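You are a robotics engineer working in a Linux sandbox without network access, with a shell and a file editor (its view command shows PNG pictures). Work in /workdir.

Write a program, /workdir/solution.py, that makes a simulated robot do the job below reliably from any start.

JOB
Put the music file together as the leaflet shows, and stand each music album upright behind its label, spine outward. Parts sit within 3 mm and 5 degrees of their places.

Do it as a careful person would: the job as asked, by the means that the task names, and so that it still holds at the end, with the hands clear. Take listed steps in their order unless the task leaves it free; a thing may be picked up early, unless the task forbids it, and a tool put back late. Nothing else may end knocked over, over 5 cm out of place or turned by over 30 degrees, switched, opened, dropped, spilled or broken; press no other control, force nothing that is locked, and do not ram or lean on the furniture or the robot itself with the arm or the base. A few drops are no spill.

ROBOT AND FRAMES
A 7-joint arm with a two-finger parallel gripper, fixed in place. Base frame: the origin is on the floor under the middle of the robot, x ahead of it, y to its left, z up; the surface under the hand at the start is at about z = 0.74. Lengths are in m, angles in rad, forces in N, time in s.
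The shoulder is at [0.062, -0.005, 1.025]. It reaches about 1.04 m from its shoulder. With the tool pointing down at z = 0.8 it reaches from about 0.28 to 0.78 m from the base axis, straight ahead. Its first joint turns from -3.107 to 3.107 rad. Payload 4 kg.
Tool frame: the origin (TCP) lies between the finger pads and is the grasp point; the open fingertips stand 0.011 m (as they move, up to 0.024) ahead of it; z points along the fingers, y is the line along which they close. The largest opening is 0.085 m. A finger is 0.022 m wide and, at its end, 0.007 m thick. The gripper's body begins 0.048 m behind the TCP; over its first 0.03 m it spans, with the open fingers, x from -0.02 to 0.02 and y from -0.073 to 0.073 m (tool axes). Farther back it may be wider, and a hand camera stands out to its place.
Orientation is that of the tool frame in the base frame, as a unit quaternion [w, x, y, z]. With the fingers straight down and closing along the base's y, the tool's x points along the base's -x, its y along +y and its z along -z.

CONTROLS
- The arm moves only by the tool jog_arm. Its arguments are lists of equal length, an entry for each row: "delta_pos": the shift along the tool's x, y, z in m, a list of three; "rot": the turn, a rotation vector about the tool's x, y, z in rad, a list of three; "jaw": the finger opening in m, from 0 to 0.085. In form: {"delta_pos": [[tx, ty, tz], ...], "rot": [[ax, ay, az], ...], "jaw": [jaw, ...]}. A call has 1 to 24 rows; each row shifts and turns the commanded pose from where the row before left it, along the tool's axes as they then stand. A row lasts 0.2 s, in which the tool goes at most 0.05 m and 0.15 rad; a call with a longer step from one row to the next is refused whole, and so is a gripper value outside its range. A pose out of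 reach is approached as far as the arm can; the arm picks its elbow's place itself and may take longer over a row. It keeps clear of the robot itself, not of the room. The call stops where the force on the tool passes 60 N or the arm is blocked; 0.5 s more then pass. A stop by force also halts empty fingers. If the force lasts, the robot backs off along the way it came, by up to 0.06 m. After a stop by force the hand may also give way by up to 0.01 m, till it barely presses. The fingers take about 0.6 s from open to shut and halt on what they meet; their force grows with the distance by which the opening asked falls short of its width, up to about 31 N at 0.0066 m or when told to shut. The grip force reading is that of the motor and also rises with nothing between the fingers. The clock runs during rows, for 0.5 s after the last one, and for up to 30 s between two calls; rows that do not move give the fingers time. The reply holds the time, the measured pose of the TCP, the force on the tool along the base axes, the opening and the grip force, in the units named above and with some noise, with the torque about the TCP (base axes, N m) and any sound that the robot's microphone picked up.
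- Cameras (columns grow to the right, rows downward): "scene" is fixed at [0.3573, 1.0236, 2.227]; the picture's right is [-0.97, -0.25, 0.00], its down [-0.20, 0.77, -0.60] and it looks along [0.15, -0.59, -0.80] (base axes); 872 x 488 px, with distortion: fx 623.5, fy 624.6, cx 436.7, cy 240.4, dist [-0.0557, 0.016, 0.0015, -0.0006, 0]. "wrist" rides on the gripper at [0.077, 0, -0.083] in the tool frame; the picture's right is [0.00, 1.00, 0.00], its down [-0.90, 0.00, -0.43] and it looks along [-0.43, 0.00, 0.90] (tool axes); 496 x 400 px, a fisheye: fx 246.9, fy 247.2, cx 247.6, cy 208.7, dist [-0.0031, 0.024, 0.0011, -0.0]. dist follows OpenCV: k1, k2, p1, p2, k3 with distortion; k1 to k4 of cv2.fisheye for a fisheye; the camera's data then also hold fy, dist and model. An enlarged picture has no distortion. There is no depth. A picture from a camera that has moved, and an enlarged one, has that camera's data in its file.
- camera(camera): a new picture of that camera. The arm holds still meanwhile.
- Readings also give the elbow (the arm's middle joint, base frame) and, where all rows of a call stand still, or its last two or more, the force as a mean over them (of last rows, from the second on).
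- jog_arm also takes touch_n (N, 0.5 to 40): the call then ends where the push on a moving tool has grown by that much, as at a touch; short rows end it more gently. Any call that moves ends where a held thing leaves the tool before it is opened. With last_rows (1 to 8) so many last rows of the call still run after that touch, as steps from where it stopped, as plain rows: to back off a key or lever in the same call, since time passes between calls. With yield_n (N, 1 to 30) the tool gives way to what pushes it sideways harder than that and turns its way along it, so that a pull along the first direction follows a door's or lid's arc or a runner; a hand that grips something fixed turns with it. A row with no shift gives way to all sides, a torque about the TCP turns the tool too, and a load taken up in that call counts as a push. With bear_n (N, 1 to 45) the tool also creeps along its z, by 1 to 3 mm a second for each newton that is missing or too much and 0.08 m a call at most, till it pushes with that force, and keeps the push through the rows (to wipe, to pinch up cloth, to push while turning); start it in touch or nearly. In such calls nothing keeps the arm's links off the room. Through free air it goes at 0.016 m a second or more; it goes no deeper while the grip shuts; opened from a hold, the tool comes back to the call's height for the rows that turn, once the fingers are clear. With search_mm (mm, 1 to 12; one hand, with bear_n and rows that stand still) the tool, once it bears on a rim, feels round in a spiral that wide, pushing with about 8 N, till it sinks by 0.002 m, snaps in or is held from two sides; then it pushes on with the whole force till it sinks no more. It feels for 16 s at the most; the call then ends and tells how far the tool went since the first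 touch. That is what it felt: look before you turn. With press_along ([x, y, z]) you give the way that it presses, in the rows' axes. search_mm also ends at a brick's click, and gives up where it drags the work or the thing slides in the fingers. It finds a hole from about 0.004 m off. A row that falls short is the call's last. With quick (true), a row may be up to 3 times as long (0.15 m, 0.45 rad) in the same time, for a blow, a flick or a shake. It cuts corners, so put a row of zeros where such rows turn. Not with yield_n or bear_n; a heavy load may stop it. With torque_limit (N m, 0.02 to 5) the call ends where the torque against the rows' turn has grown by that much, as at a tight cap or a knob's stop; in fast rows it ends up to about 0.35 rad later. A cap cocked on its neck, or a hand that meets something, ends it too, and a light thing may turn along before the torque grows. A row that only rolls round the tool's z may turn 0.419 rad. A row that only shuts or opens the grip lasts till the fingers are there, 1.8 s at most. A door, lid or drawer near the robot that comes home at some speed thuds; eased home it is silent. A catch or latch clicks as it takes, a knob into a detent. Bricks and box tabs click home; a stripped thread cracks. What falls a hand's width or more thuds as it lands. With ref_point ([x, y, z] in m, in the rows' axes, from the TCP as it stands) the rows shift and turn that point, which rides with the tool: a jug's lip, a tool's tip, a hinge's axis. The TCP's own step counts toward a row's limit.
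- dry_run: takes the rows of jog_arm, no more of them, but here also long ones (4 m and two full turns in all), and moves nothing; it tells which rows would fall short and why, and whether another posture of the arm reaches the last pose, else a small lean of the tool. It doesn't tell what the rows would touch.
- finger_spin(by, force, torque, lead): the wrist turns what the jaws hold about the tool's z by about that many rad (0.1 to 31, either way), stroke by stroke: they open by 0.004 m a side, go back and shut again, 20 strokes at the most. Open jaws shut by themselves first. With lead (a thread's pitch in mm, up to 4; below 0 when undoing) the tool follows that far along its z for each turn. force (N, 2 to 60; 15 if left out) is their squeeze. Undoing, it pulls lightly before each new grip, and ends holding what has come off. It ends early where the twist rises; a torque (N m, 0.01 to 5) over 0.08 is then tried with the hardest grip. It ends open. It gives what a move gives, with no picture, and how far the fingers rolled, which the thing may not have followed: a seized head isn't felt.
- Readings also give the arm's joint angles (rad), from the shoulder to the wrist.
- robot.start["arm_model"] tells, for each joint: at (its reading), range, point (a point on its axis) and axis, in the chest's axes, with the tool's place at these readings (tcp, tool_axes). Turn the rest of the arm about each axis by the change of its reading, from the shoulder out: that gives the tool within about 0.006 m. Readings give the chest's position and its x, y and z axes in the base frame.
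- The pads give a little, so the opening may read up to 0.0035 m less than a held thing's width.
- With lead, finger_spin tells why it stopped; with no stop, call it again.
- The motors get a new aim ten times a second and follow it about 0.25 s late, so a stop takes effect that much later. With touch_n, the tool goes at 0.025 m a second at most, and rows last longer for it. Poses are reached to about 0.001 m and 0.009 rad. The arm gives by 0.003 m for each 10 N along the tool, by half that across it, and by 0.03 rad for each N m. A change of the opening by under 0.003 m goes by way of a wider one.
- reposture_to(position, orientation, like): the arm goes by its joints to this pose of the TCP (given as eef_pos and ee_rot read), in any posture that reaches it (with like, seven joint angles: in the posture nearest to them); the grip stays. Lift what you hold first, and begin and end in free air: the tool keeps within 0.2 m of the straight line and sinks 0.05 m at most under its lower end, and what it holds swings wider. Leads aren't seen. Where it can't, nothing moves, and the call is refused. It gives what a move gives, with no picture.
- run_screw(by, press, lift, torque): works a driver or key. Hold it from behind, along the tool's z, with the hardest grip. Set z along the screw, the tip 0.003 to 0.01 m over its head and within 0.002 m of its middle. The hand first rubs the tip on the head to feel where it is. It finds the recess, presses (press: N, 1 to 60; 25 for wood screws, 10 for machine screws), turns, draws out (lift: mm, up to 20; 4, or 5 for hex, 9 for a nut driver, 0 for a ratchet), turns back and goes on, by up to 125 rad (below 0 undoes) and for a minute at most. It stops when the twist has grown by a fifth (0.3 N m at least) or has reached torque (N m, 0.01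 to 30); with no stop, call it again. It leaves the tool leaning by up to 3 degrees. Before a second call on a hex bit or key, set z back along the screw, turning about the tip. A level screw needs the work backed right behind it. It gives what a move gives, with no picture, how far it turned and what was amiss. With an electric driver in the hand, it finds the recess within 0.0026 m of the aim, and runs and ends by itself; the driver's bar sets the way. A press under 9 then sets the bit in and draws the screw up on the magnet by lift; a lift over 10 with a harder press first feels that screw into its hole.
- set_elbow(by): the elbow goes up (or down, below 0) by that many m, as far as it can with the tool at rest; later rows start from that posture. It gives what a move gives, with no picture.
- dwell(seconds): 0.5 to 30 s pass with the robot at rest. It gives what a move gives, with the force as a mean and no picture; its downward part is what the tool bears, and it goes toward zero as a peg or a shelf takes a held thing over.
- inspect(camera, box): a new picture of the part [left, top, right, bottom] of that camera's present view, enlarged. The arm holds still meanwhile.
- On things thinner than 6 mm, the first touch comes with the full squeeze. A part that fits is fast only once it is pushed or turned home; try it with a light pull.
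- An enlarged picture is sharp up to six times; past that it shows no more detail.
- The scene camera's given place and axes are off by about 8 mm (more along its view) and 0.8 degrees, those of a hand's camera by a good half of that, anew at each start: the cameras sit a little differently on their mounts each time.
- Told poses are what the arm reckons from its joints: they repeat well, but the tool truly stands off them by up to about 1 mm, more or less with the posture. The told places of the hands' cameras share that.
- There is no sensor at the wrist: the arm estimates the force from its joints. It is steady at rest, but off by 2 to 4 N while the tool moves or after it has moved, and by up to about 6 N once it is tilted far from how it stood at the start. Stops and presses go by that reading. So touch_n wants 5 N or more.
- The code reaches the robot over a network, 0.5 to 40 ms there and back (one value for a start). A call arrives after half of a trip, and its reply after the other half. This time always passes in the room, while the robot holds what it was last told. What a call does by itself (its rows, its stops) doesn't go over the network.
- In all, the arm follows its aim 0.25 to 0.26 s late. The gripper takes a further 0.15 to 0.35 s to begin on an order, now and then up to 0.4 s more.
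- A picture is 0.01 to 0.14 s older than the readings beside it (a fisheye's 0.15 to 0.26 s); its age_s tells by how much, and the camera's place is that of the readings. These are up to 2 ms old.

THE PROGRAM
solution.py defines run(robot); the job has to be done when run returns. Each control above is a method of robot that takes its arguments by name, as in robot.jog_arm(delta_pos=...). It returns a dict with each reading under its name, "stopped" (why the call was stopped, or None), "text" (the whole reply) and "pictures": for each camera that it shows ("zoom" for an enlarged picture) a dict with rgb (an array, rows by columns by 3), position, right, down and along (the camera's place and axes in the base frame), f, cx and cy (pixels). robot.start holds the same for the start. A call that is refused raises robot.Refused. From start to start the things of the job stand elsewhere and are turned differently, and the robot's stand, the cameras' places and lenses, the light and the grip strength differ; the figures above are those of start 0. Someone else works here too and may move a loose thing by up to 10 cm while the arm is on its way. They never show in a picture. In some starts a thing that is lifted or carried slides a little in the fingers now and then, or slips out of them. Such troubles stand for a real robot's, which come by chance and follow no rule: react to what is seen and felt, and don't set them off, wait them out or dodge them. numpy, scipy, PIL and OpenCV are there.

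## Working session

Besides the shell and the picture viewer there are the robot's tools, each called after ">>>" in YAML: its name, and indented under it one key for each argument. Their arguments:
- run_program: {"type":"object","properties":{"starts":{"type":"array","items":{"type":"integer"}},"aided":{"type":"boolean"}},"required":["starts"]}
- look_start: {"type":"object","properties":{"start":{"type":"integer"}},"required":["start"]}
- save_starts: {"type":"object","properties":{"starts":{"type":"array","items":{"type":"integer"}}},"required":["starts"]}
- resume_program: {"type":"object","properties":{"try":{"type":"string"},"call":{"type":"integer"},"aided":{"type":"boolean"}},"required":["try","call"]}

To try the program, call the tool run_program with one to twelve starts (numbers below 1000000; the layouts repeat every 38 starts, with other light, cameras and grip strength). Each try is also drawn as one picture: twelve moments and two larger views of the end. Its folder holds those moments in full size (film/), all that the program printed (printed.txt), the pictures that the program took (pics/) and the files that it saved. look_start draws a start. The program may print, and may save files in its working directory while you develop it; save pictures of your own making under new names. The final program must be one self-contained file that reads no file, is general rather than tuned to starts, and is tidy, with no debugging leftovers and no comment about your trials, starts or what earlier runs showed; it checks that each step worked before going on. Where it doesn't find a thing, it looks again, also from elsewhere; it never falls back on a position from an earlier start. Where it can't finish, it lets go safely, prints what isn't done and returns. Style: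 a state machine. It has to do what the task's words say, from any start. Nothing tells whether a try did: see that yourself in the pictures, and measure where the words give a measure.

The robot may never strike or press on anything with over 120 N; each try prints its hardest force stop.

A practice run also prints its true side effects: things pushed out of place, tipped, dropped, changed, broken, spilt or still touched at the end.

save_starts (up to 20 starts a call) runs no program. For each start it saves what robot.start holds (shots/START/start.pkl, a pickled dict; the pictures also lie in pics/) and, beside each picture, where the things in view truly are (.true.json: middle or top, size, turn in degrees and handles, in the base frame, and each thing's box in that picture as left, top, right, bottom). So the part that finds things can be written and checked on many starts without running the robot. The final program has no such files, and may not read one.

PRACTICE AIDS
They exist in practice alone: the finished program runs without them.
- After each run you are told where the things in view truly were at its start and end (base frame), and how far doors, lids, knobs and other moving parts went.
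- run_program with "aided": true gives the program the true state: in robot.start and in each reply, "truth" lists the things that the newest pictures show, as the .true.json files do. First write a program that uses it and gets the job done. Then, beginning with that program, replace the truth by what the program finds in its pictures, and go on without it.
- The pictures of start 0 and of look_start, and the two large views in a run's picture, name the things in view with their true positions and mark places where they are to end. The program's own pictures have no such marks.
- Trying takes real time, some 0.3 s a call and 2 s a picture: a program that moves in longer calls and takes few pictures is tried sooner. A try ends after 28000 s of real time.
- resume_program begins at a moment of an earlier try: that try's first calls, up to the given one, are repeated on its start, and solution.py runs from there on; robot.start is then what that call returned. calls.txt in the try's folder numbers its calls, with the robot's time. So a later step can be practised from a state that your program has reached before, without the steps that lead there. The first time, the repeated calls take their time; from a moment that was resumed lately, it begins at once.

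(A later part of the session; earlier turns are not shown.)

>>> run_program:
  starts: [61,62,63,64,65,66,67,68,70,71,88,93]
  aided: true

```text
start 61: the program ran to its end; ended at 1128 s after 755 calls; force stops 0; side effects: none; picture: runs/032_start61/film.png
truly, at the start (base frame, m): mirror panel middle [0.635, 0.288, 0.833], turned 0.0 degrees; file divider middle [0.635, 0.248, 0.815], turned -90.0 degrees; file divider middle [0.635, 0.208, 0.815], turned -90.0 degrees; file divider middle [0.635, 0.168, 0.815], turned -90.0 degrees; file divider middle [0.635, 0.128, 0.815], turned -90.0 degrees; file label middle [0.47, 0.162, 0.784], turned -90.0 degrees; music album middle [0.605, -0.315, 0.827], turned -90.0 degrees; file label middle [0.47, 0.306, 0.784], turned -90.0 degrees; music album middle [0.605, -0.407, 0.827], turned -90.0 degrees; file label middle [0.47, 0.114, 0.784], turned -90.0 degrees; music album middle [0.605, -0.269, 0.827], turned -90.0 degrees; file label middle [0.47, 0.258, 0.784], turned -90.0 degrees; music album middle [0.605, -0.361, 0.827], turned -90.0 degrees; file label middle [0.47, 0.21, 0.784], turned -90.0 degrees; music album middle [0.605, -0.223, 0.827], turned -90.0 degrees; music file middle [0.624, -0.05, 0.818], turned -90.0 degrees
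truly, at the end (base frame, m): mirror panel middle [0.707, -0.05, 0.839], turned -90.0 degrees; file divider middle [0.624, -0.002, 0.821], turned -90.0 degrees; file divider middle [0.624, -0.066, 0.821], turned -90.0 degrees; file divider middle [0.625, -0.034, 0.821], turned -90.0 degrees; file divider middle [0.625, -0.098, 0.821], turned -90.0 degrees; file label middle [0.539, 0.014, 0.826], turned -90.0 degrees; music album middle [0.625, 0.013, 0.864], turned -90.0 degrees; file label middle [0.539, -0.018, 0.826], turned -90.0 degrees; music album middle [0.625, -0.017, 0.864], turned -90.0 degrees; file label middle [0.538, -0.05, 0.826], turned -90.0 degrees; music album middle [0.626, -0.05, 0.864], turned -90.0 degrees; file label middle [0.539, -0.082, 0.826], turned -90.0 degrees; music album middle [0.625, -0.082, 0.864], turned -90.0 degrees; file label middle [0.538, -0.114, 0.826], turned -90.0 degrees; music album middle [0.625, -0.114, 0.864], turned -90.0 degrees; music file middle [0.624, -0.05, 0.818], turned -90.0 degrees
1125 The music file is complete.

start 62: the program ran to its end; ended at 1134 s after 755 calls; force stops 0; side effects: none; picture: runs/032_start62/film.png
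truly, at the start (base frame, m): mirror panel middle [0.585, 0.438, 0.833], turned 0.0 degrees; file divider middle [0.585, 0.399, 0.815], turned -90.0 degrees; file divider middle [0.585, 0.359, 0.815], turned -90.0 degrees; file divider middle [0.585, 0.319, 0.815], turned -90.0 degrees; file divider middle [0.585, 0.279, 0.815], turned -90.0 degrees; file label middle [0.42, 0.312, 0.784], turned -90.0 degrees; music album middle [0.555, -0.165, 0.827], turned -90.0 degrees; file label middle [0.42, 0.456, 0.784], turned -90.0 degrees; music album middle [0.555, -0.257, 0.827], turned -90.0 degrees; file label middle [0.42, 0.264, 0.784], turned -90.0 degrees; music album middle [0.555, -0.119, 0.827], turned -90.0 degrees; file label middle [0.42, 0.408, 0.784], turned -90.0 degrees; music album middle [0.555, -0.211, 0.827], turned -90.0 degrees; file label middle [0.42, 0.36, 0.784], turned -90.0 degrees; music album middle [0.555, -0.073, 0.827], turned -90.0 degrees; label strip middle [0.42, 0.36, 0.757], turned 0.0 degrees
truly, at the end (base frame, m): mirror panel middle [0.656, 0.1, 0.839], turned 90.0 degrees; file divider middle [0.575, 0.052, 0.821], turned -90.0 degrees; file divider middle [0.574, 0.116, 0.821], turned -90.0 degrees; file divider middle [0.574, 0.084, 0.821], turned -90.0 degrees; file divider middle [0.575, 0.149, 0.821], turned -90.0 degrees; file label middle [0.489, 0.164, 0.826], turned -90.0 degrees; music album middle [0.575, 0.165, 0.864], turned -90.0 degrees; file label middle [0.489, 0.132, 0.826], turned -90.0 degrees; music album middle [0.575, 0.131, 0.864], turned -90.0 degrees; file label middle [0.489, 0.1, 0.826], turned -90.0 degrees; music album middle [0.575, 0.1, 0.864], turned -90.0 degrees; file label middle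 [0.489, 0.068, 0.826], turned -90.0 degrees; music album middle [0.575, 0.067, 0.864], turned -90.0 degrees; file label middle [0.489, 0.036, 0.826], turned -90.0 degrees; music album middle [0.576, 0.036, 0.864], turned -90.0 degrees; music file middle [0.574, 0.1, 0.818], turned -90.0 degrees
1132 The music file is complete.

start 63: the program ran to its end; ended at 569 s after 424 calls; force stops 0; side effects: none; picture: runs/032_start63/film.png
truly, at the start (base frame, m): mirror panel middle [0.585, 0.388, 0.833], turned 0.0 degrees; file divider middle [0.585, 0.348, 0.815], turned -90.0 degrees; file divider middle [0.585, 0.308, 0.815], turned -90.0 degrees; file divider middle [0.585, 0.268, 0.815], turned -90.0 degrees; file divider middle [0.585, 0.228, 0.815], turned -90.0 degrees; file label middle [0.42, 0.262, 0.784], turned -90.0 degrees; music album middle [0.555, -0.215, 0.827], turned -90.0 degrees; file label middle [0.42, 0.406, 0.784], turned -90.0 degrees; music album middle [0.555, -0.307, 0.827], turned -90.0 degrees; file label middle [0.42, 0.214, 0.784], turned -90.0 degrees; music album middle [0.555, -0.169, 0.827], turned -90.0 degrees; file label middle [0.42, 0.358, 0.784], turned -90.0 degrees; music album middle [0.555, -0.261, 0.827], turned -90.0 degrees; file label middle [0.42, 0.31, 0.784], turned -90.0 degrees; music album middle [0.555, -0.123, 0.827], turned -90.0 degrees; book block middle [0.555, -0.215, 0.772], turned -90.0 degrees
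truly, at the end (base frame, m): mirror panel middle [0.656, 0.05, 0.839], turned 90.0 degrees; file divider middle [0.574, 0.098, 0.821], turned -90.0 degrees; file divider middle [0.574, 0.002, 0.821], turned -90.0 degrees; file divider middle [0.574, 0.034, 0.821], turned -90.0 degrees; file divider middle [0.561, 0.192, 0.77], turned -90.0 degrees; file label middle [0.42, 0.262, 0.784], turned -90.0 degrees; music album middle [0.555, -0.215, 0.827], turned -90.0 degrees; file label middle [0.42, 0.406, 0.784], turned -90.0 degrees; music album middle [0.555, -0.307, 0.827], turned -90.0 degrees; file label middle [0.42, 0.214, 0.784], turned -90.0 degrees; music album middle [0.555, -0.169, 0.827], turned -90.0 degrees; file label middle [0.42, 0.358, 0.784], turned -90.0 degrees; music album middle [0.555, -0.261, 0.827], turned -90.0 degrees; file label middle [0.42, 0.31, 0.784], turned -90.0 degrees; music album middle [0.555, -0.123, 0.827], turned -90.0 degrees; book block middle [0.555, -0.215, 0.772], turned -90.0 degrees
368 carry (pink divider): the part left the fingers
372 locate (pink divider): it is not where it was
391 choose (pink divider): it is nowhere to be seen
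400 check (pink divider): it does not show in its place
420 choose (pink divider): it is nowhere to be seen
430 check (pink divider): it does not show in its place
449 choose (pink divider): it is nowhere to be seen
459 check (pink divider): it does not show in its place
480 choose (pink divider): it is nowhere to be seen
490 check (pink divider): it does not show in its place
509 choose (pink divider): it is nowhere to be seen
519 check (pink divider): it does not show in its place
539 choose (pink divider): it is nowhere to be seen
548 check (pink divider): it does not show in its place
569 choose (pink divider): it is nowhere to be seen
569 Not done: pink divider, green label, yellow label, purple label, red label, blue label, green album, yellow album, purple album, red album, blue album

start 64: the program ran to its end; ended at 1161 s after 772 calls; force stops 0; side effects: none; picture: runs/032_start64/film.png
truly, at the start (base frame, m): mirror panel middle [0.635, 0.388, 0.833], turned 0.0 degrees; file divider middle [0.635, 0.348, 0.815], turned -90.0 degrees; file divider middle [0.635, 0.308, 0.815], turned -90.0 degrees; file divider middle [0.635, 0.268, 0.815], turned -90.0 degrees; file divider middle [0.635, 0.228, 0.815], turned -90.0 degrees; file label middle [0.47, 0.262, 0.784], turned -90.0 degrees; music album middle [0.605, -0.215, 0.827], turned -90.0 degrees; file label middle [0.47, 0.406, 0.784], turned -90.0 degrees; music album middle [0.605, -0.307, 0.827], turned -90.0 degrees; file label middle [0.47, 0.214, 0.784], turned -90.0 degrees; music album middle [0.605, -0.169, 0.827], turned -90.0 degrees; file label middle [0.47, 0.358, 0.784], turned -90.0 degrees; music album middle [0.605, -0.261, 0.827], turned -90.0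 degrees; file label middle [0.47, 0.31, 0.784], turned -90.0 degrees; music album middle [0.605, -0.123, 0.827], turned -90.0 degrees; music file middle [0.624, 0.05, 0.818], turned -90.0 degrees
truly, at the end (base frame, m): mirror panel middle [0.707, 0.05, 0.839], turned 90.0 degrees; file divider middle [0.624, 0.097, 0.821], turned -90.0 degrees; file divider middle [0.625, 0.002, 0.821], turned -90.0 degrees; file divider middle [0.625, 0.034, 0.821], turned -90.0 degrees; file divider middle [0.625, 0.066, 0.821], turned -90.0 degrees; file label middle [0.539, 0.114, 0.826], turned -90.0 degrees; music album middle [0.624, 0.112, 0.864], turned -90.0 degrees; file label middle [0.539, 0.082, 0.826], turned -90.0 degrees; music album middle [0.625, 0.081, 0.864], turned -90.0 degrees; file label middle [0.539, 0.049, 0.826], turned -90.0 degrees; music album middle [0.624, 0.048, 0.864], turned -90.0 degrees; file label middle [0.539, 0.018, 0.826], turned -90.0 degrees; music album middle [0.625, 0.018, 0.864], turned -90.0 degrees; file label middle [0.539, -0.014, 0.826], turned -89.0 degrees; music album middle [0.625, -0.015, 0.864], turned -90.0 degrees; music file middle [0.624, 0.05, 0.818], turned -90.0 degrees
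618 grasp (yellow album): it has slid too far in the fingers
1159 The music file is complete.

start 65: the program ran to its end; ended at 1223 s after 833 calls; force stops 0; side effects: none; picture: runs/032_start65/film.png
truly, at the start (base frame, m): mirror panel middle [0.585, 0.438, 0.833], turned 0.0 degrees; file divider middle [0.585, 0.398, 0.815], turned -90.0 degrees; file divider middle [0.585, 0.358, 0.815], turned -90.0 degrees; file divider middle [0.585, 0.318, 0.815], turned -90.0 degrees; file divider middle [0.585, 0.278, 0.815], turned -90.0 degrees; file label middle [0.42, 0.312, 0.784], turned -90.0 degrees; music album middle [0.555, -0.165, 0.827], turned -90.0 degrees; file label middle [0.42, 0.456, 0.784], turned -90.0 degrees; music album middle [0.555, -0.257, 0.827], turned -90.0 degrees; file label middle [0.42, 0.264, 0.784], turned -90.0 degrees; music album middle [0.555, -0.119, 0.827], turned -90.0 degrees; file label middle [0.42, 0.408, 0.784], turned -90.0 degrees; music album middle [0.555, -0.211, 0.827], turned -90.0 degrees; file label middle [0.42, 0.36, 0.784], turned -90.0 degrees; music album middle [0.555, -0.073, 0.827], turned -90.0 degrees; label strip middle [0.42, 0.36, 0.757], turned 0.0 degrees
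truly, at the end (base frame, m): mirror panel middle [0.656, 0.099, 0.839], turned 90.0 degrees; file divider middle [0.574, 0.115, 0.821], turned -90.0 degrees; file divider middle [0.576, 0.051, 0.821], turned -90.0 degrees; file divider middle [0.574, 0.084, 0.821], turned -90.0 degrees; file divider middle [0.573, 0.148, 0.821], turned -90.0 degrees; file label middle [0.488, 0.163, 0.826], turned -88.0 degrees; music album middle [0.573, 0.163, 0.864], turned -90.0 degrees; file label middle [0.488, 0.131, 0.826], turned -90.0 degrees; music album middle [0.574, 0.132, 0.864], turned -90.0 degrees; file label middle [0.489, 0.099, 0.826], turned -90.0 degrees; music album middle [0.573, 0.099, 0.864], turned -90.0 degrees; file label middle [0.488, 0.067, 0.826], turned -90.0 degrees; music album middle [0.575, 0.066, 0.864], turned -90.0 degrees; file label middle [0.488, 0.034, 0.826], turned -90.0 degrees; music album middle [0.575, 0.034, 0.864], turned -90.0 degrees; music file middle [0.573, 0.099, 0.818], turned -90.0 degrees
435 check (yellow label): it does not sit in its place
556 check (blue label): it does not sit in its place
1221 The music file is complete.

start 66: the program ran to its end; ended at 1062 s after 823 calls; force stops 0; side effects: none; picture: runs/032_start66/film.png
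truly, at the start (base frame, m): mirror panel middle [0.685, 0.338, 0.833], turned 0.0 degrees; file divider middle [0.685, 0.299, 0.815], turned -90.0 degrees; file divider middle [0.685, 0.259, 0.815], turned -90.0 degrees; file divider middle [0.685, 0.219, 0.815], turned -90.0 degrees; file divider middle [0.685, 0.179, 0.815], turned -90.0 degrees; file label middle [0.52, 0.212, 0.784], turned -90.0 degrees; music album middle [0.655, -0.265, 0.827], turned -90.0 degrees; file label middle [0.52, 0.356, 0.784], turned -90.0 degrees; music album middle [0.655, -0.357, 0.827], turned -90.0 degrees; file label middle [0.52, 0.164, 0.784], turned -90.0 degrees; music album middle [0.655, -0.219, 0.827], turned -90.0 degrees; file label middle [0.52, 0.308, 0.784], turned -90.0 degrees; music album middle [0.655, -0.311, 0.827], turned -90.0 degrees; file label middle [0.52, 0.26, 0.784], turned -90.0 degrees; music album middle [0.655, -0.173, 0.827], turned -90.0 degrees; label strip middle [0.52, 0.26, 0.757], turned 0.0 degrees
truly, at the end (base frame, m): mirror panel middle [0.724, 0.001, 0.839], turned 90.0 degrees; file divider middle [0.641, 0.049, 0.821], turned -90.0 degrees; file divider middle [0.643, -0.047, 0.821], turned -89.0 degrees; file divider middle [0.642, 0.017, 0.821], turned -90.0 degrees; file divider middle [0.643, -0.015, 0.821], turned -89.0 degrees; file label middle [0.555, 0.064, 0.826], turned -89.0 degrees; music album middle [0.655, -0.265, 0.827], turned -90.0 degrees; file label middle [0.556, 0.032, 0.826], turned -89.0 degrees; music album middle [0.641, 0.033, 0.864], turned -89.0 degrees; file label middle [0.556, 0.0, 0.826], turned -89.0 degrees; music album middle [0.655, -0.219, 0.827], turned -90.0 degrees; music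 album middle [0.555, -0.091, 0.852], turned -90.0 degrees; music album middle [0.655, -0.173, 0.827], turned -90.0 degrees; book block middle [0.655, -0.265, 0.772], turned -90.0 degrees; music file middle [0.641, 0.001, 0.818], turned -90.0 degrees
311 grasp (pink divider): it has slid too far in the fingers
810 carry (red album): the part left the fingers
815 locate (red album): it is not where it was
844 grasp (red album): the fingers have not closed on it
850 locate (red album): it is not where it was
879 grasp (red album): the fingers have not closed on it
891 grasp (red album): the fingers have not closed on it
902 grasp (red album): the fingers have not closed on it
908 locate (red album): it is not where it was
931 locate (red album): it is not where it was
954 locate (red album): it is not where it was
977 locate (red album): it is not where it was
1001 locate (red album): it is not where it was
1026 locate (red album): it is not where it was
1054 grasp (red album): the fingers have not closed on it
1060 locate (red album): it is not where it was
1060 Not done: green album, purple album, red album, blue album

start 67: the program ran to its end; ended at 1290 s after 865 calls; force stops 0; side effects: none; picture: runs/032_start67/film.png
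truly, at the start (base frame, m): mirror panel middle [0.685, 0.338, 0.833], turned 0.0 degrees; file divider middle [0.685, 0.298, 0.815], turned -90.0 degrees; file divider middle [0.685, 0.258, 0.815], turned -90.0 degrees; file divider middle [0.685, 0.218, 0.815], turned -90.0 degrees; file divider middle [0.685, 0.178, 0.815], turned -90.0 degrees; file label middle [0.52, 0.212, 0.784], turned -90.0 degrees; music album middle [0.655, -0.265, 0.827], turned -90.0 degrees; file label middle [0.52, 0.356, 0.784], turned -90.0 degrees; music album middle [0.655, -0.357, 0.827], turned -90.0 degrees; file label middle [0.52, 0.164, 0.784], turned -90.0 degrees; music album middle [0.655, -0.219, 0.827], turned -90.0 degrees; file label middle [0.52, 0.308, 0.784], turned -90.0 degrees; music album middle [0.655, -0.311, 0.827], turned -90.0 degrees; file label middle [0.52, 0.26, 0.784], turned -90.0 degrees; music album middle [0.655, -0.173, 0.827], turned -90.0 degrees; book block middle [0.655, -0.265, 0.772], turned -90.0 degrees
truly, at the end (base frame, m): mirror panel middle [0.723, -0.001, 0.839], turned -91.0 degrees; file divider middle [0.641, 0.047, 0.821], turned -91.0 degrees; file divider middle [0.64, -0.049, 0.821], turned -91.0 degrees; file divider middle [0.642, 0.016, 0.821], turned -91.0 degrees; file divider middle [0.64, -0.016, 0.821], turned -91.0 degrees; file label middle [0.556, 0.064, 0.826], turned -90.0 degrees; music album middle [0.642, 0.063, 0.864], turned -91.0 degrees; file label middle [0.555, 0.032, 0.826], turned -91.0 degrees; music album middle [0.641, 0.032, 0.864], turned -91.0 degrees; file label middle [0.555, 0.0, 0.826], turned -90.0 degrees; music album middle [0.641, -0.002, 0.864], turned -91.0 degrees; file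 label middle [0.555, -0.032, 0.826], turned -91.0 degrees; music album middle [0.641, -0.033, 0.864], turned -91.0 degrees; file label middle [0.554, -0.064, 0.826], turned -91.0 degrees; music album middle [0.641, -0.065, 0.864], turned -90.0 degrees; music file middle [0.64, -0.001, 0.818], turned -91.0 degrees
173 insert (copper mirror panel): it does not go into its slot
520 check (yellow label): it does not sit in its place
922 carry (red album): the part left the fingers
1288 The music file is complete.

start 68: the program ran to its end; ended at 1140 s after 755 calls; force stops 0; side effects: none; picture: runs/032_start68/film.png
truly, at the start (base frame, m): mirror panel middle [0.585, 0.438, 0.833], turned 0.0 degrees; file divider middle [0.585, 0.399, 0.815], turned -90.0 degrees; file divider middle [0.585, 0.359, 0.815], turned -90.0 degrees; file divider middle [0.585, 0.319, 0.815], turned -90.0 degrees; file divider middle [0.585, 0.279, 0.815], turned -90.0 degrees; file label middle [0.42, 0.312, 0.784], turned -90.0 degrees; music album middle [0.555, -0.165, 0.827], turned -90.0 degrees; file label middle [0.42, 0.456, 0.784], turned -90.0 degrees; music album middle [0.555, -0.257, 0.827], turned -90.0 degrees; file label middle [0.42, 0.264, 0.784], turned -90.0 degrees; music album middle [0.555, -0.119, 0.827], turned -90.0 degrees; file label middle [0.42, 0.408, 0.784], turned -90.0 degrees; music album middle [0.555, -0.211, 0.827], turned -90.0 degrees; file label middle [0.42, 0.36, 0.784], turned -90.0 degrees; music album middle [0.555, -0.073, 0.827], turned -90.0 degrees; label strip middle [0.42, 0.36, 0.757], turned 0.0 degrees
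truly, at the end (base frame, m): mirror panel middle [0.657, 0.101, 0.839], turned 90.0 degrees; file divider middle [0.575, 0.117, 0.821], turned -90.0 degrees; file divider middle [0.576, 0.052, 0.821], turned -90.0 degrees; file divider middle [0.576, 0.084, 0.821], turned -90.0 degrees; file divider middle [0.575, 0.148, 0.821], turned -90.0 degrees; file label middle [0.489, 0.164, 0.826], turned -90.0 degrees; music album middle [0.576, 0.164, 0.864], turned -90.0 degrees; file label middle [0.489, 0.132, 0.826], turned -90.0 degrees; music album middle [0.575, 0.133, 0.864], turned -90.0 degrees; file label middle [0.489, 0.1, 0.826], turned -90.0 degrees; music album middle [0.576, 0.1, 0.864], turned -90.0 degrees; file label middle [0.489, 0.068, 0.826], turned -90.0 degrees; music album middle [0.576, 0.068, 0.864], turned -90.0 degrees; file label middle [0.49, 0.036, 0.826], turned -89.0 degrees; music album middle [0.576, 0.036, 0.864], turned -90.0 degrees; music file middle [0.574, 0.1, 0.818], turned -90.0 degrees
1138 The music file is complete.

start 70: the program ran to its end; ended at 1182 s after 791 calls; force stops 0; side effects: none; picture: runs/032_start70/film.png
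truly, at the start (base frame, m): mirror panel middle [0.585, 0.388, 0.833], turned 0.0 degrees; file divider middle [0.585, 0.348, 0.815], turned -90.0 degrees; file divider middle [0.585, 0.308, 0.815], turned -90.0 degrees; file divider middle [0.585, 0.268, 0.815], turned -90.0 degrees; file divider middle [0.585, 0.228, 0.815], turned -90.0 degrees; file label middle [0.42, 0.262, 0.784], turned -90.0 degrees; music album middle [0.555, -0.215, 0.827], turned -90.0 degrees; file label middle [0.42, 0.406, 0.784], turned -90.0 degrees; music album middle [0.555, -0.307, 0.827], turned -90.0 degrees; file label middle [0.42, 0.214, 0.784], turned -90.0 degrees; music album middle [0.555, -0.169, 0.827], turned -90.0 degrees; file label middle [0.42, 0.358, 0.784], turned -90.0 degrees; music album middle [0.555, -0.261, 0.827], turned -90.0 degrees; file label middle [0.42, 0.31, 0.784], turned -90.0 degrees; music album middle [0.555, -0.123, 0.827], turned -90.0 degrees; book block middle [0.555, -0.215, 0.772], turned -90.0 degrees
truly, at the end (base frame, m): mirror panel middle [0.657, 0.05, 0.839], turned 90.0 degrees; file divider middle [0.575, 0.034, 0.821], turned -90.0 degrees; file divider middle [0.577, 0.002, 0.821], turned -90.0 degrees; file divider middle [0.576, 0.098, 0.821], turned -90.0 degrees; file divider middle [0.575, 0.066, 0.821], turned -90.0 degrees; file label middle [0.489, 0.114, 0.826], turned -90.0 degrees; music album middle [0.577, 0.113, 0.864], turned -90.0 degrees; file label middle [0.489, 0.082, 0.826], turned -90.0 degrees; music album middle [0.575, 0.082, 0.864], turned -90.0 degrees; file label middle [0.489, 0.05, 0.826], turned -90.0 degrees; music album middle [0.574, 0.049, 0.864], turned -90.0 degrees; file label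 middle [0.489, 0.017, 0.826], turned -90.0 degrees; music album middle [0.575, 0.018, 0.864], turned -90.0 degrees; file label middle [0.49, -0.015, 0.826], turned -90.0 degrees; music album middle [0.576, -0.013, 0.864], turned -90.0 degrees; music file middle [0.574, 0.05, 0.818], turned -90.0 degrees
516 check (blue label): it does not sit in its place
1180 The music file is complete.

start 71: the program ran to its end; ended at 1188 s after 814 calls; force stops 0; side effects: none; picture: runs/032_start71/film.png
truly, at the start (base frame, m): mirror panel middle [0.635, 0.238, 0.833], turned 0.0 degrees; file divider middle [0.635, 0.198, 0.815], turned -90.0 degrees; file divider middle [0.635, 0.158, 0.815], turned -90.0 degrees; file divider middle [0.635, 0.118, 0.815], turned -90.0 degrees; file divider middle [0.635, 0.078, 0.815], turned -90.0 degrees; file label middle [0.47, 0.112, 0.784], turned -90.0 degrees; music album middle [0.605, -0.365, 0.827], turned -90.0 degrees; file label middle [0.47, 0.256, 0.784], turned -90.0 degrees; music album middle [0.605, -0.457, 0.827], turned -90.0 degrees; file label middle [0.47, 0.064, 0.784], turned -90.0 degrees; music album middle [0.605, -0.319, 0.827], turned -90.0 degrees; file label middle [0.47, 0.208, 0.784], turned -90.0 degrees; music album middle [0.605, -0.411, 0.827], turned -90.0 degrees; file label middle [0.47, 0.16, 0.784], turned -90.0 degrees; music album middle [0.605, -0.273, 0.827], turned -90.0 degrees; book block middle [0.605, -0.365, 0.772], turned -90.0 degrees
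truly, at the end (base frame, m): mirror panel middle [0.707, -0.1, 0.839], turned -90.0 degrees; file divider middle [0.626, -0.053, 0.821], turned -90.0 degrees; file divider middle [0.626, -0.149, 0.821], turned -90.0 degrees; file divider middle [0.626, -0.085, 0.821], turned -90.0 degrees; file divider middle [0.626, -0.117, 0.821], turned -90.0 degrees; file label middle [0.539, -0.037, 0.826], turned -90.0 degrees; music album middle [0.625, -0.037, 0.864], turned -90.0 degrees; file label middle [0.539, -0.069, 0.826], turned -90.0 degrees; music album middle [0.624, -0.067, 0.864], turned -90.0 degrees; file label middle [0.539, -0.101, 0.826], turned -90.0 degrees; music album middle [0.624, -0.101, 0.864], turned -90.0 degrees; file label middle [0.539, -0.133, 0.826], turned -90.0 degrees; music album middle [0.625, -0.133, 0.864], turned -90.0 degrees; file label middle [0.539, -0.165, 0.826], turned -90.0 degrees; music album middle [0.627, -0.165, 0.864], turned -90.0 degrees; music file middle [0.624, -0.101, 0.818], turned -90.0 degrees
500 check (blue label): it does not sit in its place
647 grasp (yellow album): it has slid too far in the fingers
1185 The music file is complete.

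start 88: the program ran to its end; ended at 1157 s after 766 calls; force stops 0; side effects: none; picture: runs/032_start88/film.png
truly, at the start (base frame, m): mirror panel middle [0.685, 0.338, 0.833], turned 0.0 degrees; file divider middle [0.685, 0.299, 0.815], turned -90.0 degrees; file divider middle [0.685, 0.259, 0.815], turned -90.0 degrees; file divider middle [0.685, 0.219, 0.815], turned -90.0 degrees; file divider middle [0.685, 0.179, 0.815], turned -90.0 degrees; file label middle [0.52, 0.212, 0.784], turned -90.0 degrees; music album middle [0.655, -0.265, 0.827], turned -90.0 degrees; file label middle [0.52, 0.356, 0.784], turned -90.0 degrees; music album middle [0.655, -0.357, 0.827], turned -90.0 degrees; file label middle [0.52, 0.164, 0.784], turned -90.0 degrees; music album middle [0.655, -0.219, 0.827], turned -90.0 degrees; file label middle [0.52, 0.308, 0.784], turned -90.0 degrees; music album middle [0.655, -0.311, 0.827], turned -90.0 degrees; file label middle [0.52, 0.26, 0.784], turned -90.0 degrees; music album middle [0.655, -0.173, 0.827], turned -90.0 degrees; book block middle [0.655, -0.265, 0.772], turned -90.0 degrees
truly, at the end (base frame, m): mirror panel middle [0.723, -0.002, 0.839], turned -91.0 degrees; file divider middle [0.641, 0.014, 0.821], turned -91.0 degrees; file divider middle [0.64, -0.05, 0.821], turned -91.0 degrees; file divider middle [0.641, -0.018, 0.821], turned -91.0 degrees; file divider middle [0.641, 0.047, 0.821], turned -91.0 degrees; file label middle [0.556, 0.064, 0.826], turned -91.0 degrees; music album middle [0.643, 0.062, 0.864], turned -91.0 degrees; file label middle [0.556, 0.032, 0.826], turned -91.0 degrees; music album middle [0.641, 0.031, 0.864], turned -91.0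 degrees; file label middle [0.555, 0.0, 0.826], turned -91.0 degrees; music album middle [0.641, -0.001, 0.864], turned -91.0 degrees; file label middle [0.555, -0.032, 0.826], turned -91.0 degrees; music album middle [0.642, -0.033, 0.864], turned -91.0 degrees; file label middle [0.555, -0.064, 0.826], turned -91.0 degrees; music album middle [0.642, -0.066, 0.864], turned -91.0 degrees; music file middle [0.64, -0.001, 0.818], turned -91.0 degrees
1155 The music file is complete.

start 93: the program ran to its end; ended at 1257 s after 844 calls; force stops 0; side effects: none; picture: runs/032_start93/film.png
truly, at the start (base frame, m): mirror panel middle [0.535, 0.288, 0.833], turned 0.0 degrees; file divider middle [0.535, 0.248, 0.815], turned -90.0 degrees; file divider middle [0.535, 0.208, 0.815], turned -90.0 degrees; file divider middle [0.535, 0.168, 0.815], turned -90.0 degrees; file divider middle [0.535, 0.128, 0.815], turned -90.0 degrees; file label middle [0.37, 0.162, 0.784], turned -90.0 degrees; music album middle [0.505, -0.315, 0.827], turned -90.0 degrees; file label middle [0.37, 0.306, 0.784], turned -90.0 degrees; music album middle [0.505, -0.407, 0.827], turned -90.0 degrees; file label middle [0.37, 0.114, 0.784], turned -90.0 degrees; music album middle [0.505, -0.269, 0.827], turned -90.0 degrees; file label middle [0.37, 0.258, 0.784], turned -90.0 degrees; music album middle [0.505, -0.361, 0.827], turned -90.0 degrees; file label middle [0.37, 0.21, 0.784], turned -90.0 degrees; music album middle [0.505, -0.223, 0.827], turned -90.0 degrees; music file middle [0.524, -0.05, 0.818], turned -90.0 degrees
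truly, at the end (base frame, m): mirror panel middle [0.605, -0.051, 0.839], turned -90.0 degrees; file divider middle [0.523, -0.003, 0.821], turned -90.0 degrees; file divider middle [0.524, -0.099, 0.821], turned -90.0 degrees; file divider middle [0.524, -0.067, 0.821], turned -90.0 degrees; file label middle [0.438, 0.012, 0.826], turned -90.0 degrees; music album middle [0.524, 0.012, 0.864], turned -90.0 degrees; file label middle [0.438, -0.02, 0.826], turned -90.0 degrees; music album middle [0.524, -0.019, 0.864], turned -90.0 degrees; file label middle [0.438, -0.051, 0.826], turned -90.0 degrees; music album middle [0.523, -0.052, 0.864], turned -90.0 degrees; file label middle [0.438, -0.084, 0.826], turned -90.0 degrees; music album middle [0.525, -0.082, 0.864], turned -89.0 degrees; file label middle [0.438, -0.116, 0.826], turned -90.0 degrees; music album middle [0.525, -0.115, 0.864], turned -90.0 degrees; music file middle [0.523, -0.051, 0.818], turned -90.0 degrees; music project board middle [0.485, -0.05, 0.743], turned -90.0 degrees
508 check (blue label): it does not sit in its place
849 check (red album): the arm fell short
1104 check (purple album): the arm fell short
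1255 The music file is complete.
```

```bash
cd /workdir; ls; ls dev dev/s; wc -l dev/s/*.py; cat dev/build.sh; ls runs 2>/dev/null | tail -20
```

```text
dev
pics
runs
shots
solution.py
start0
dev:
ba0.py
base.py
build.sh
cal0.npy
held018.pk
kin.py
meas.pkl
measure.py
mon.sh
mont.py
ortho.py
p1.py
s
s018
s019
sl.sh
sub.py
t.py
t1.py
t10.py
t11.py
t12.py
t13.py
t14.py
t15.py
t16.py
t17.py
t18.py
t19.py
t2.py
t20.py
t21.py
t22.py
t23.py
t3.py
t4.py
t5.py
t6.py
t7.py
t8.py
t9.py
x
z_debug.py

dev/s:
a_geometry.py
b_shapes.py
c_vision.py
d_arm.py
e_job.py
   74 dev/s/a_geometry.py
  132 dev/s/b_shapes.py
  416 dev/s/c_vision.py
  205 dev/s/d_arm.py
  798 dev/s/e_job.py
 1625 total
#!/bin/bash
cd /workdir; cat dev/s/[a-e]_*.py > solution.py
if [ "$1" != final ]; then cat dev/z_debug.py >> solution.py; [ -n "$1" ] && echo "$1" >> solution.py; fi
python3 -c "exec(compile(open('solution.py').read(),'solution.py','exec'))" && wc -l solution.py
024_start48
025_start55
026_start48
027_start46
028_start46
029_start58
030_start53
031_start46
032_start61
032_start62
032_start63
032_start64
032_start65
032_start66
032_start67
032_start68
032_start70
032_start71
032_start88
032_start93
```

```bash
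cd /workdir; cat dev/s/a_geometry.py dev/s/b_shapes.py
```

```text
"""Put the music file together and stand each album upright behind its label.

Lengths are in mm and angles in degrees, except at the calls to the robot. Poses are 4 x 4
matrices. The hand camera finds everything by fitting edge models to its pictures.
"""
import enum
import itertools
from dataclasses import dataclass

import cv2
import numpy as np
from scipy.ndimage import map_coordinates, maximum_filter1d, uniform_filter
from scipy.optimize import least_squares
from scipy.spatial.transform import Rotation

inv = np.linalg.inv
norm = np.linalg.norm


# ---------------------------------------------------------------- poses

def frame(axes, origin):
    pose = np.eye(4)
    pose[:3, :3], pose[:3, 3] = axes, origin
    return pose


def shift(x=0.0, y=0.0, z=0.0):
    return frame(np.eye(3), (x, y, z))


def twist(values):
    """The pose given by three shifts and a rotation vector."""
    return frame(cv2.Rodrigues(np.radians(np.array(values[3:6], float)))[0], values[:3])


def untwist(pose):
    return np.r_[pose[:3, 3], Rotation.from_matrix(pose[:3, :3]).as_rotvec(degrees=True)]


def roll(angle):
    return twist((0, 0, 0, angle, 0, 0))


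def pitch(angle):
    return twist((0, 0, 0, 0, angle, 0))


def yaw(angle):
    return twist((0, 0, 0, 0, 0, angle))


def heading(pose):
    return np.degrees(np.arctan2(pose[1, 0], pose[0, 0]))


def leaning(tool):
    """How far the fingers are from pointing straight down."""
    return np.degrees(np.arctan2(norm(tool[:2, 2]), -tool[2, 2]))


def apply(pose, points):
    return np.asarray(points, float) @ pose[:3, :3].T + pose[:3, 3]


def distance(a, b):
    return norm(a[:3, 3] - b[:3, 3])


def pointing(lean=0.0):
    """Fingers down with the camera on the far side, leaning so that they point ahead."""
    return pitch(-lean) @ np.diag([1.0, -1.0, -1.0, 1.0])


# ---------------------------------------------------------------- what the things look like

class Shape:
    """Edge samples of a thing's top faces, the boxes that it fills and where its colour shows.

    The origin is in the middle of the foot. A flat part has its length along x and z up.
    """

    def __init__(self, size, pale=False):
        self.size, self.pale = np.array(size, float), pale
        self.points, self.along, self.inward = (np.zeros((0, 3)) for _ in range(3))
        self.groups, self.boxes = [], np.zeros((0, 2, 3))
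        self.painted, self.bare = np.zeros((0, 3)), np.zeros((0, 3))
        self.ends = [self.size * (0.5, 0, 1)]       # what the camera sees of it while it is held

    def edge(self, start, end, inward, count, group=None):
        self.groups += [group or str(inward)] * count
        start, end = np.array(start, float), np.array(end, float)
        steps = (np.arange(count)[:, None] + 1) / (count + 1)
        self.points = np.r_[self.points, start + (end - start) * steps]
        self.along = np.r_[self.along, [(end - start) / norm(end - start)] * count]
        self.inward = np.r_[self.inward, [inward] * count]

    def block(self, xs, ys, top, sides="", foot=0.0, spacing=7.0, least=2):
        """A box; sides names the edges of its top face that show, in capitals the upper ones."""
        (x0, x1), (y0, y1) = sorted(xs), sorted(ys)
        self.boxes = np.r_[self.boxes, [[(x0, y0, foot), (x1, y1, top)]]]
        rims = {"x": ((x0, y0), (x0, y1), (1, 0, 0)), "X": ((x1, y0), (x1, y1), (-1, 0, 0)),
                "y": ((x0, y0), (x1, y0), (0, 1, 0)), "Y": ((x0, y1), (x1, y1), (0, -1, 0))}
        for start, end, inward in (rims[side] for side in sides):
            count = max(least, int(norm(np.subtract(start, end)) / spacing))
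            self.edge((*start, top), (*end, top), inward, count)

    def shoulder(self, front, length, low, high, ys):
        """A wall whose top rises from its front end along a quarter of an ellipse."""
        angles = np.linspace(0, np.pi / 2, 15)
        curve = np.c_[front + length * (1 - np.cos(angles)), low + (high - low) * np.sin(angles)]
        for index, ((x0, z0), (x1, z1)) in enumerate(zip(curve, curve[1:])):
            self.block((x0, x1), ys, z0)
            if index > 2:
                self.edge((x0, min(ys), z0), (x1, min(ys), z1), (0, 1, 0), 1)
                self.edge((x0, max(ys), z0), (x1, max(ys), z1), (0, -1, 0), 1)

    def ending(self, x, z, slope=0.0):
        """More samples on both sides of a flat part's top edge, just short of its end at x."""
        inner = (x - np.sign(x) * 7, z + 7 * slope)
        for side in (-1, 1):
            y = side * self.size[1] / 2
            self.edge((x, y, z), (inner[0], y, inner[1]), (0, -side, 0), 2, f"ending {x}")

    def corners(self):
        low, high = self.boxes[:, 0].min(0), self.boxes[:, 1].max(0)
        return np.array(list(itertools.product(*zip(low, high))))


def slab_shape(length, thickness, height):
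    shape = Shape((length, thickness, height))
    shape.block((-length / 2, length / 2), (-thickness / 2, thickness / 2), height, "xXyY",
                spacing=length / 14, least=4)
    shape.ending(-length / 2, height)
    shape.ending(length / 2, height)
    shape.painted = np.array([(x * length, 0, height) for x in np.linspace(-0.45, 0.45, 10)])
    shape.bare = np.array([(x, 0, height) for x in (-length / 2 - 6, length / 2 + 6)])
    return shape


def label_shape():
    shape = slab_shape(24, 3, 62)
    shape.painted = np.array([(x, 0, z) for x in (-10, -4, 4, 10) for z in (60, 44, 24)])
    shape.bare = np.array([(x, 0, z) for x in (-17, 17) for z in (60, 44)])
    shape.ends = [(12, 0, 0), (-12, 0, 62)]
    return shape


def divider_shape():
    shape = Shape((157, 4, 125))
    shape.shoulder(-78.5, 103, 75, 125, (-2, 2))
    shape.block((24.5, 78.5), (-2, 2), 125, "XyY", spacing=9, least=4)
    shape.edge((-75.7, -2, 87), (-75.7, 2, 87), (1, 0, 0), 3)
    shape.ending(-75.7, 87, slope=1.5)
    shape.ending(78.5, 125)
    shape.painted = np.array([(x, 0, 125) for x in np.linspace(10, 74, 8)])
    shape.bare = np.array([(85, 0, 125)])
    return shape


def file_shape():
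    shape = Shape((180, 166, 141), pale=True)
    shape.block((-82.9, -77.9), (-76, 76), 87, "xX")
    shape.block((-90, -82.9), (-83, 83), 48)
    shape.block((85.3, 90.3), (-72, 72), 60, "xX")
    for y in DIVIDER_SLOTS:
        for side in (-1, 1):
            shape.block((-77.9, -72), (y + 2.5 * side, y + 5.5 * side), 85, "XyY")
            shape.block((68.3, 80.3), (y + 2.5 * side, y + 5.5 * side), 60, "xyY")
        shape.block((-90, -87.2), (y - 6.2, y + 6.2), 80, "xXyY", foot=48)
    for side in (-1, 1):
        wall = (78 * side, 83 * side)
        shape.block((-90, -84), (74 * side, 83 * side), 80)
        shape.shoulder(-84, 118.5, 84, 141, wall)
        shape.block((34.5, 90.3), wall, 141, "XyY")
        for rail in ((75.3, 80.3), (85.3, 90.3)):
            shape.block(rail, (73 * side, 78 * side), 137, "xX")
    return shape


def rack_shape():
    shape = Shape((120, 179.2, 31), pale=True)
    shape.block((-60, 60), (-89.6, 89.6), 6)
    for y, side in itertools.product(range(-80, 81, 40), (-1, 1)):
        shape.block((-60, 60), (y + 2.4 * side, y + 9.6 * side), 31, "xXyY", spacing=15)
    return shape


DIVIDER_SLOTS = (-48, -16, 16, 48)
COMPARTMENTS = (64, 32, 0, -32, -64)
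FILE = file_shape()
PANEL = slab_shape(155, 4, 160)
DIVIDER = divider_shape()
LABEL = label_shape()
ALBUM_LYING = slab_shape(210, 14, 148)
ALBUM_STANDING = slab_shape(148, 14, 210)
RACK = rack_shape()
STRIP = slab_shape(48, 36, 14)      # the piece of the label strip round one label's foot

# Hue, its spread, and the least and the most saturation.
COLOURS = {"red": (0, 12, 0.5, 1), "yellow": (48, 8, 0.55, 1), "green": (127, 20, 0.36, 1),
           "blue": (220, 16, 0.42, 1), "purple": (268, 20, 0.35, 1),
           "pink": (10, 14, 0.18, 0.5), "copper": (14, 16, 0.15, 0.8)}
ALBUM_COLOURS = ("red", "yellow", "green", "blue", "purple")
```

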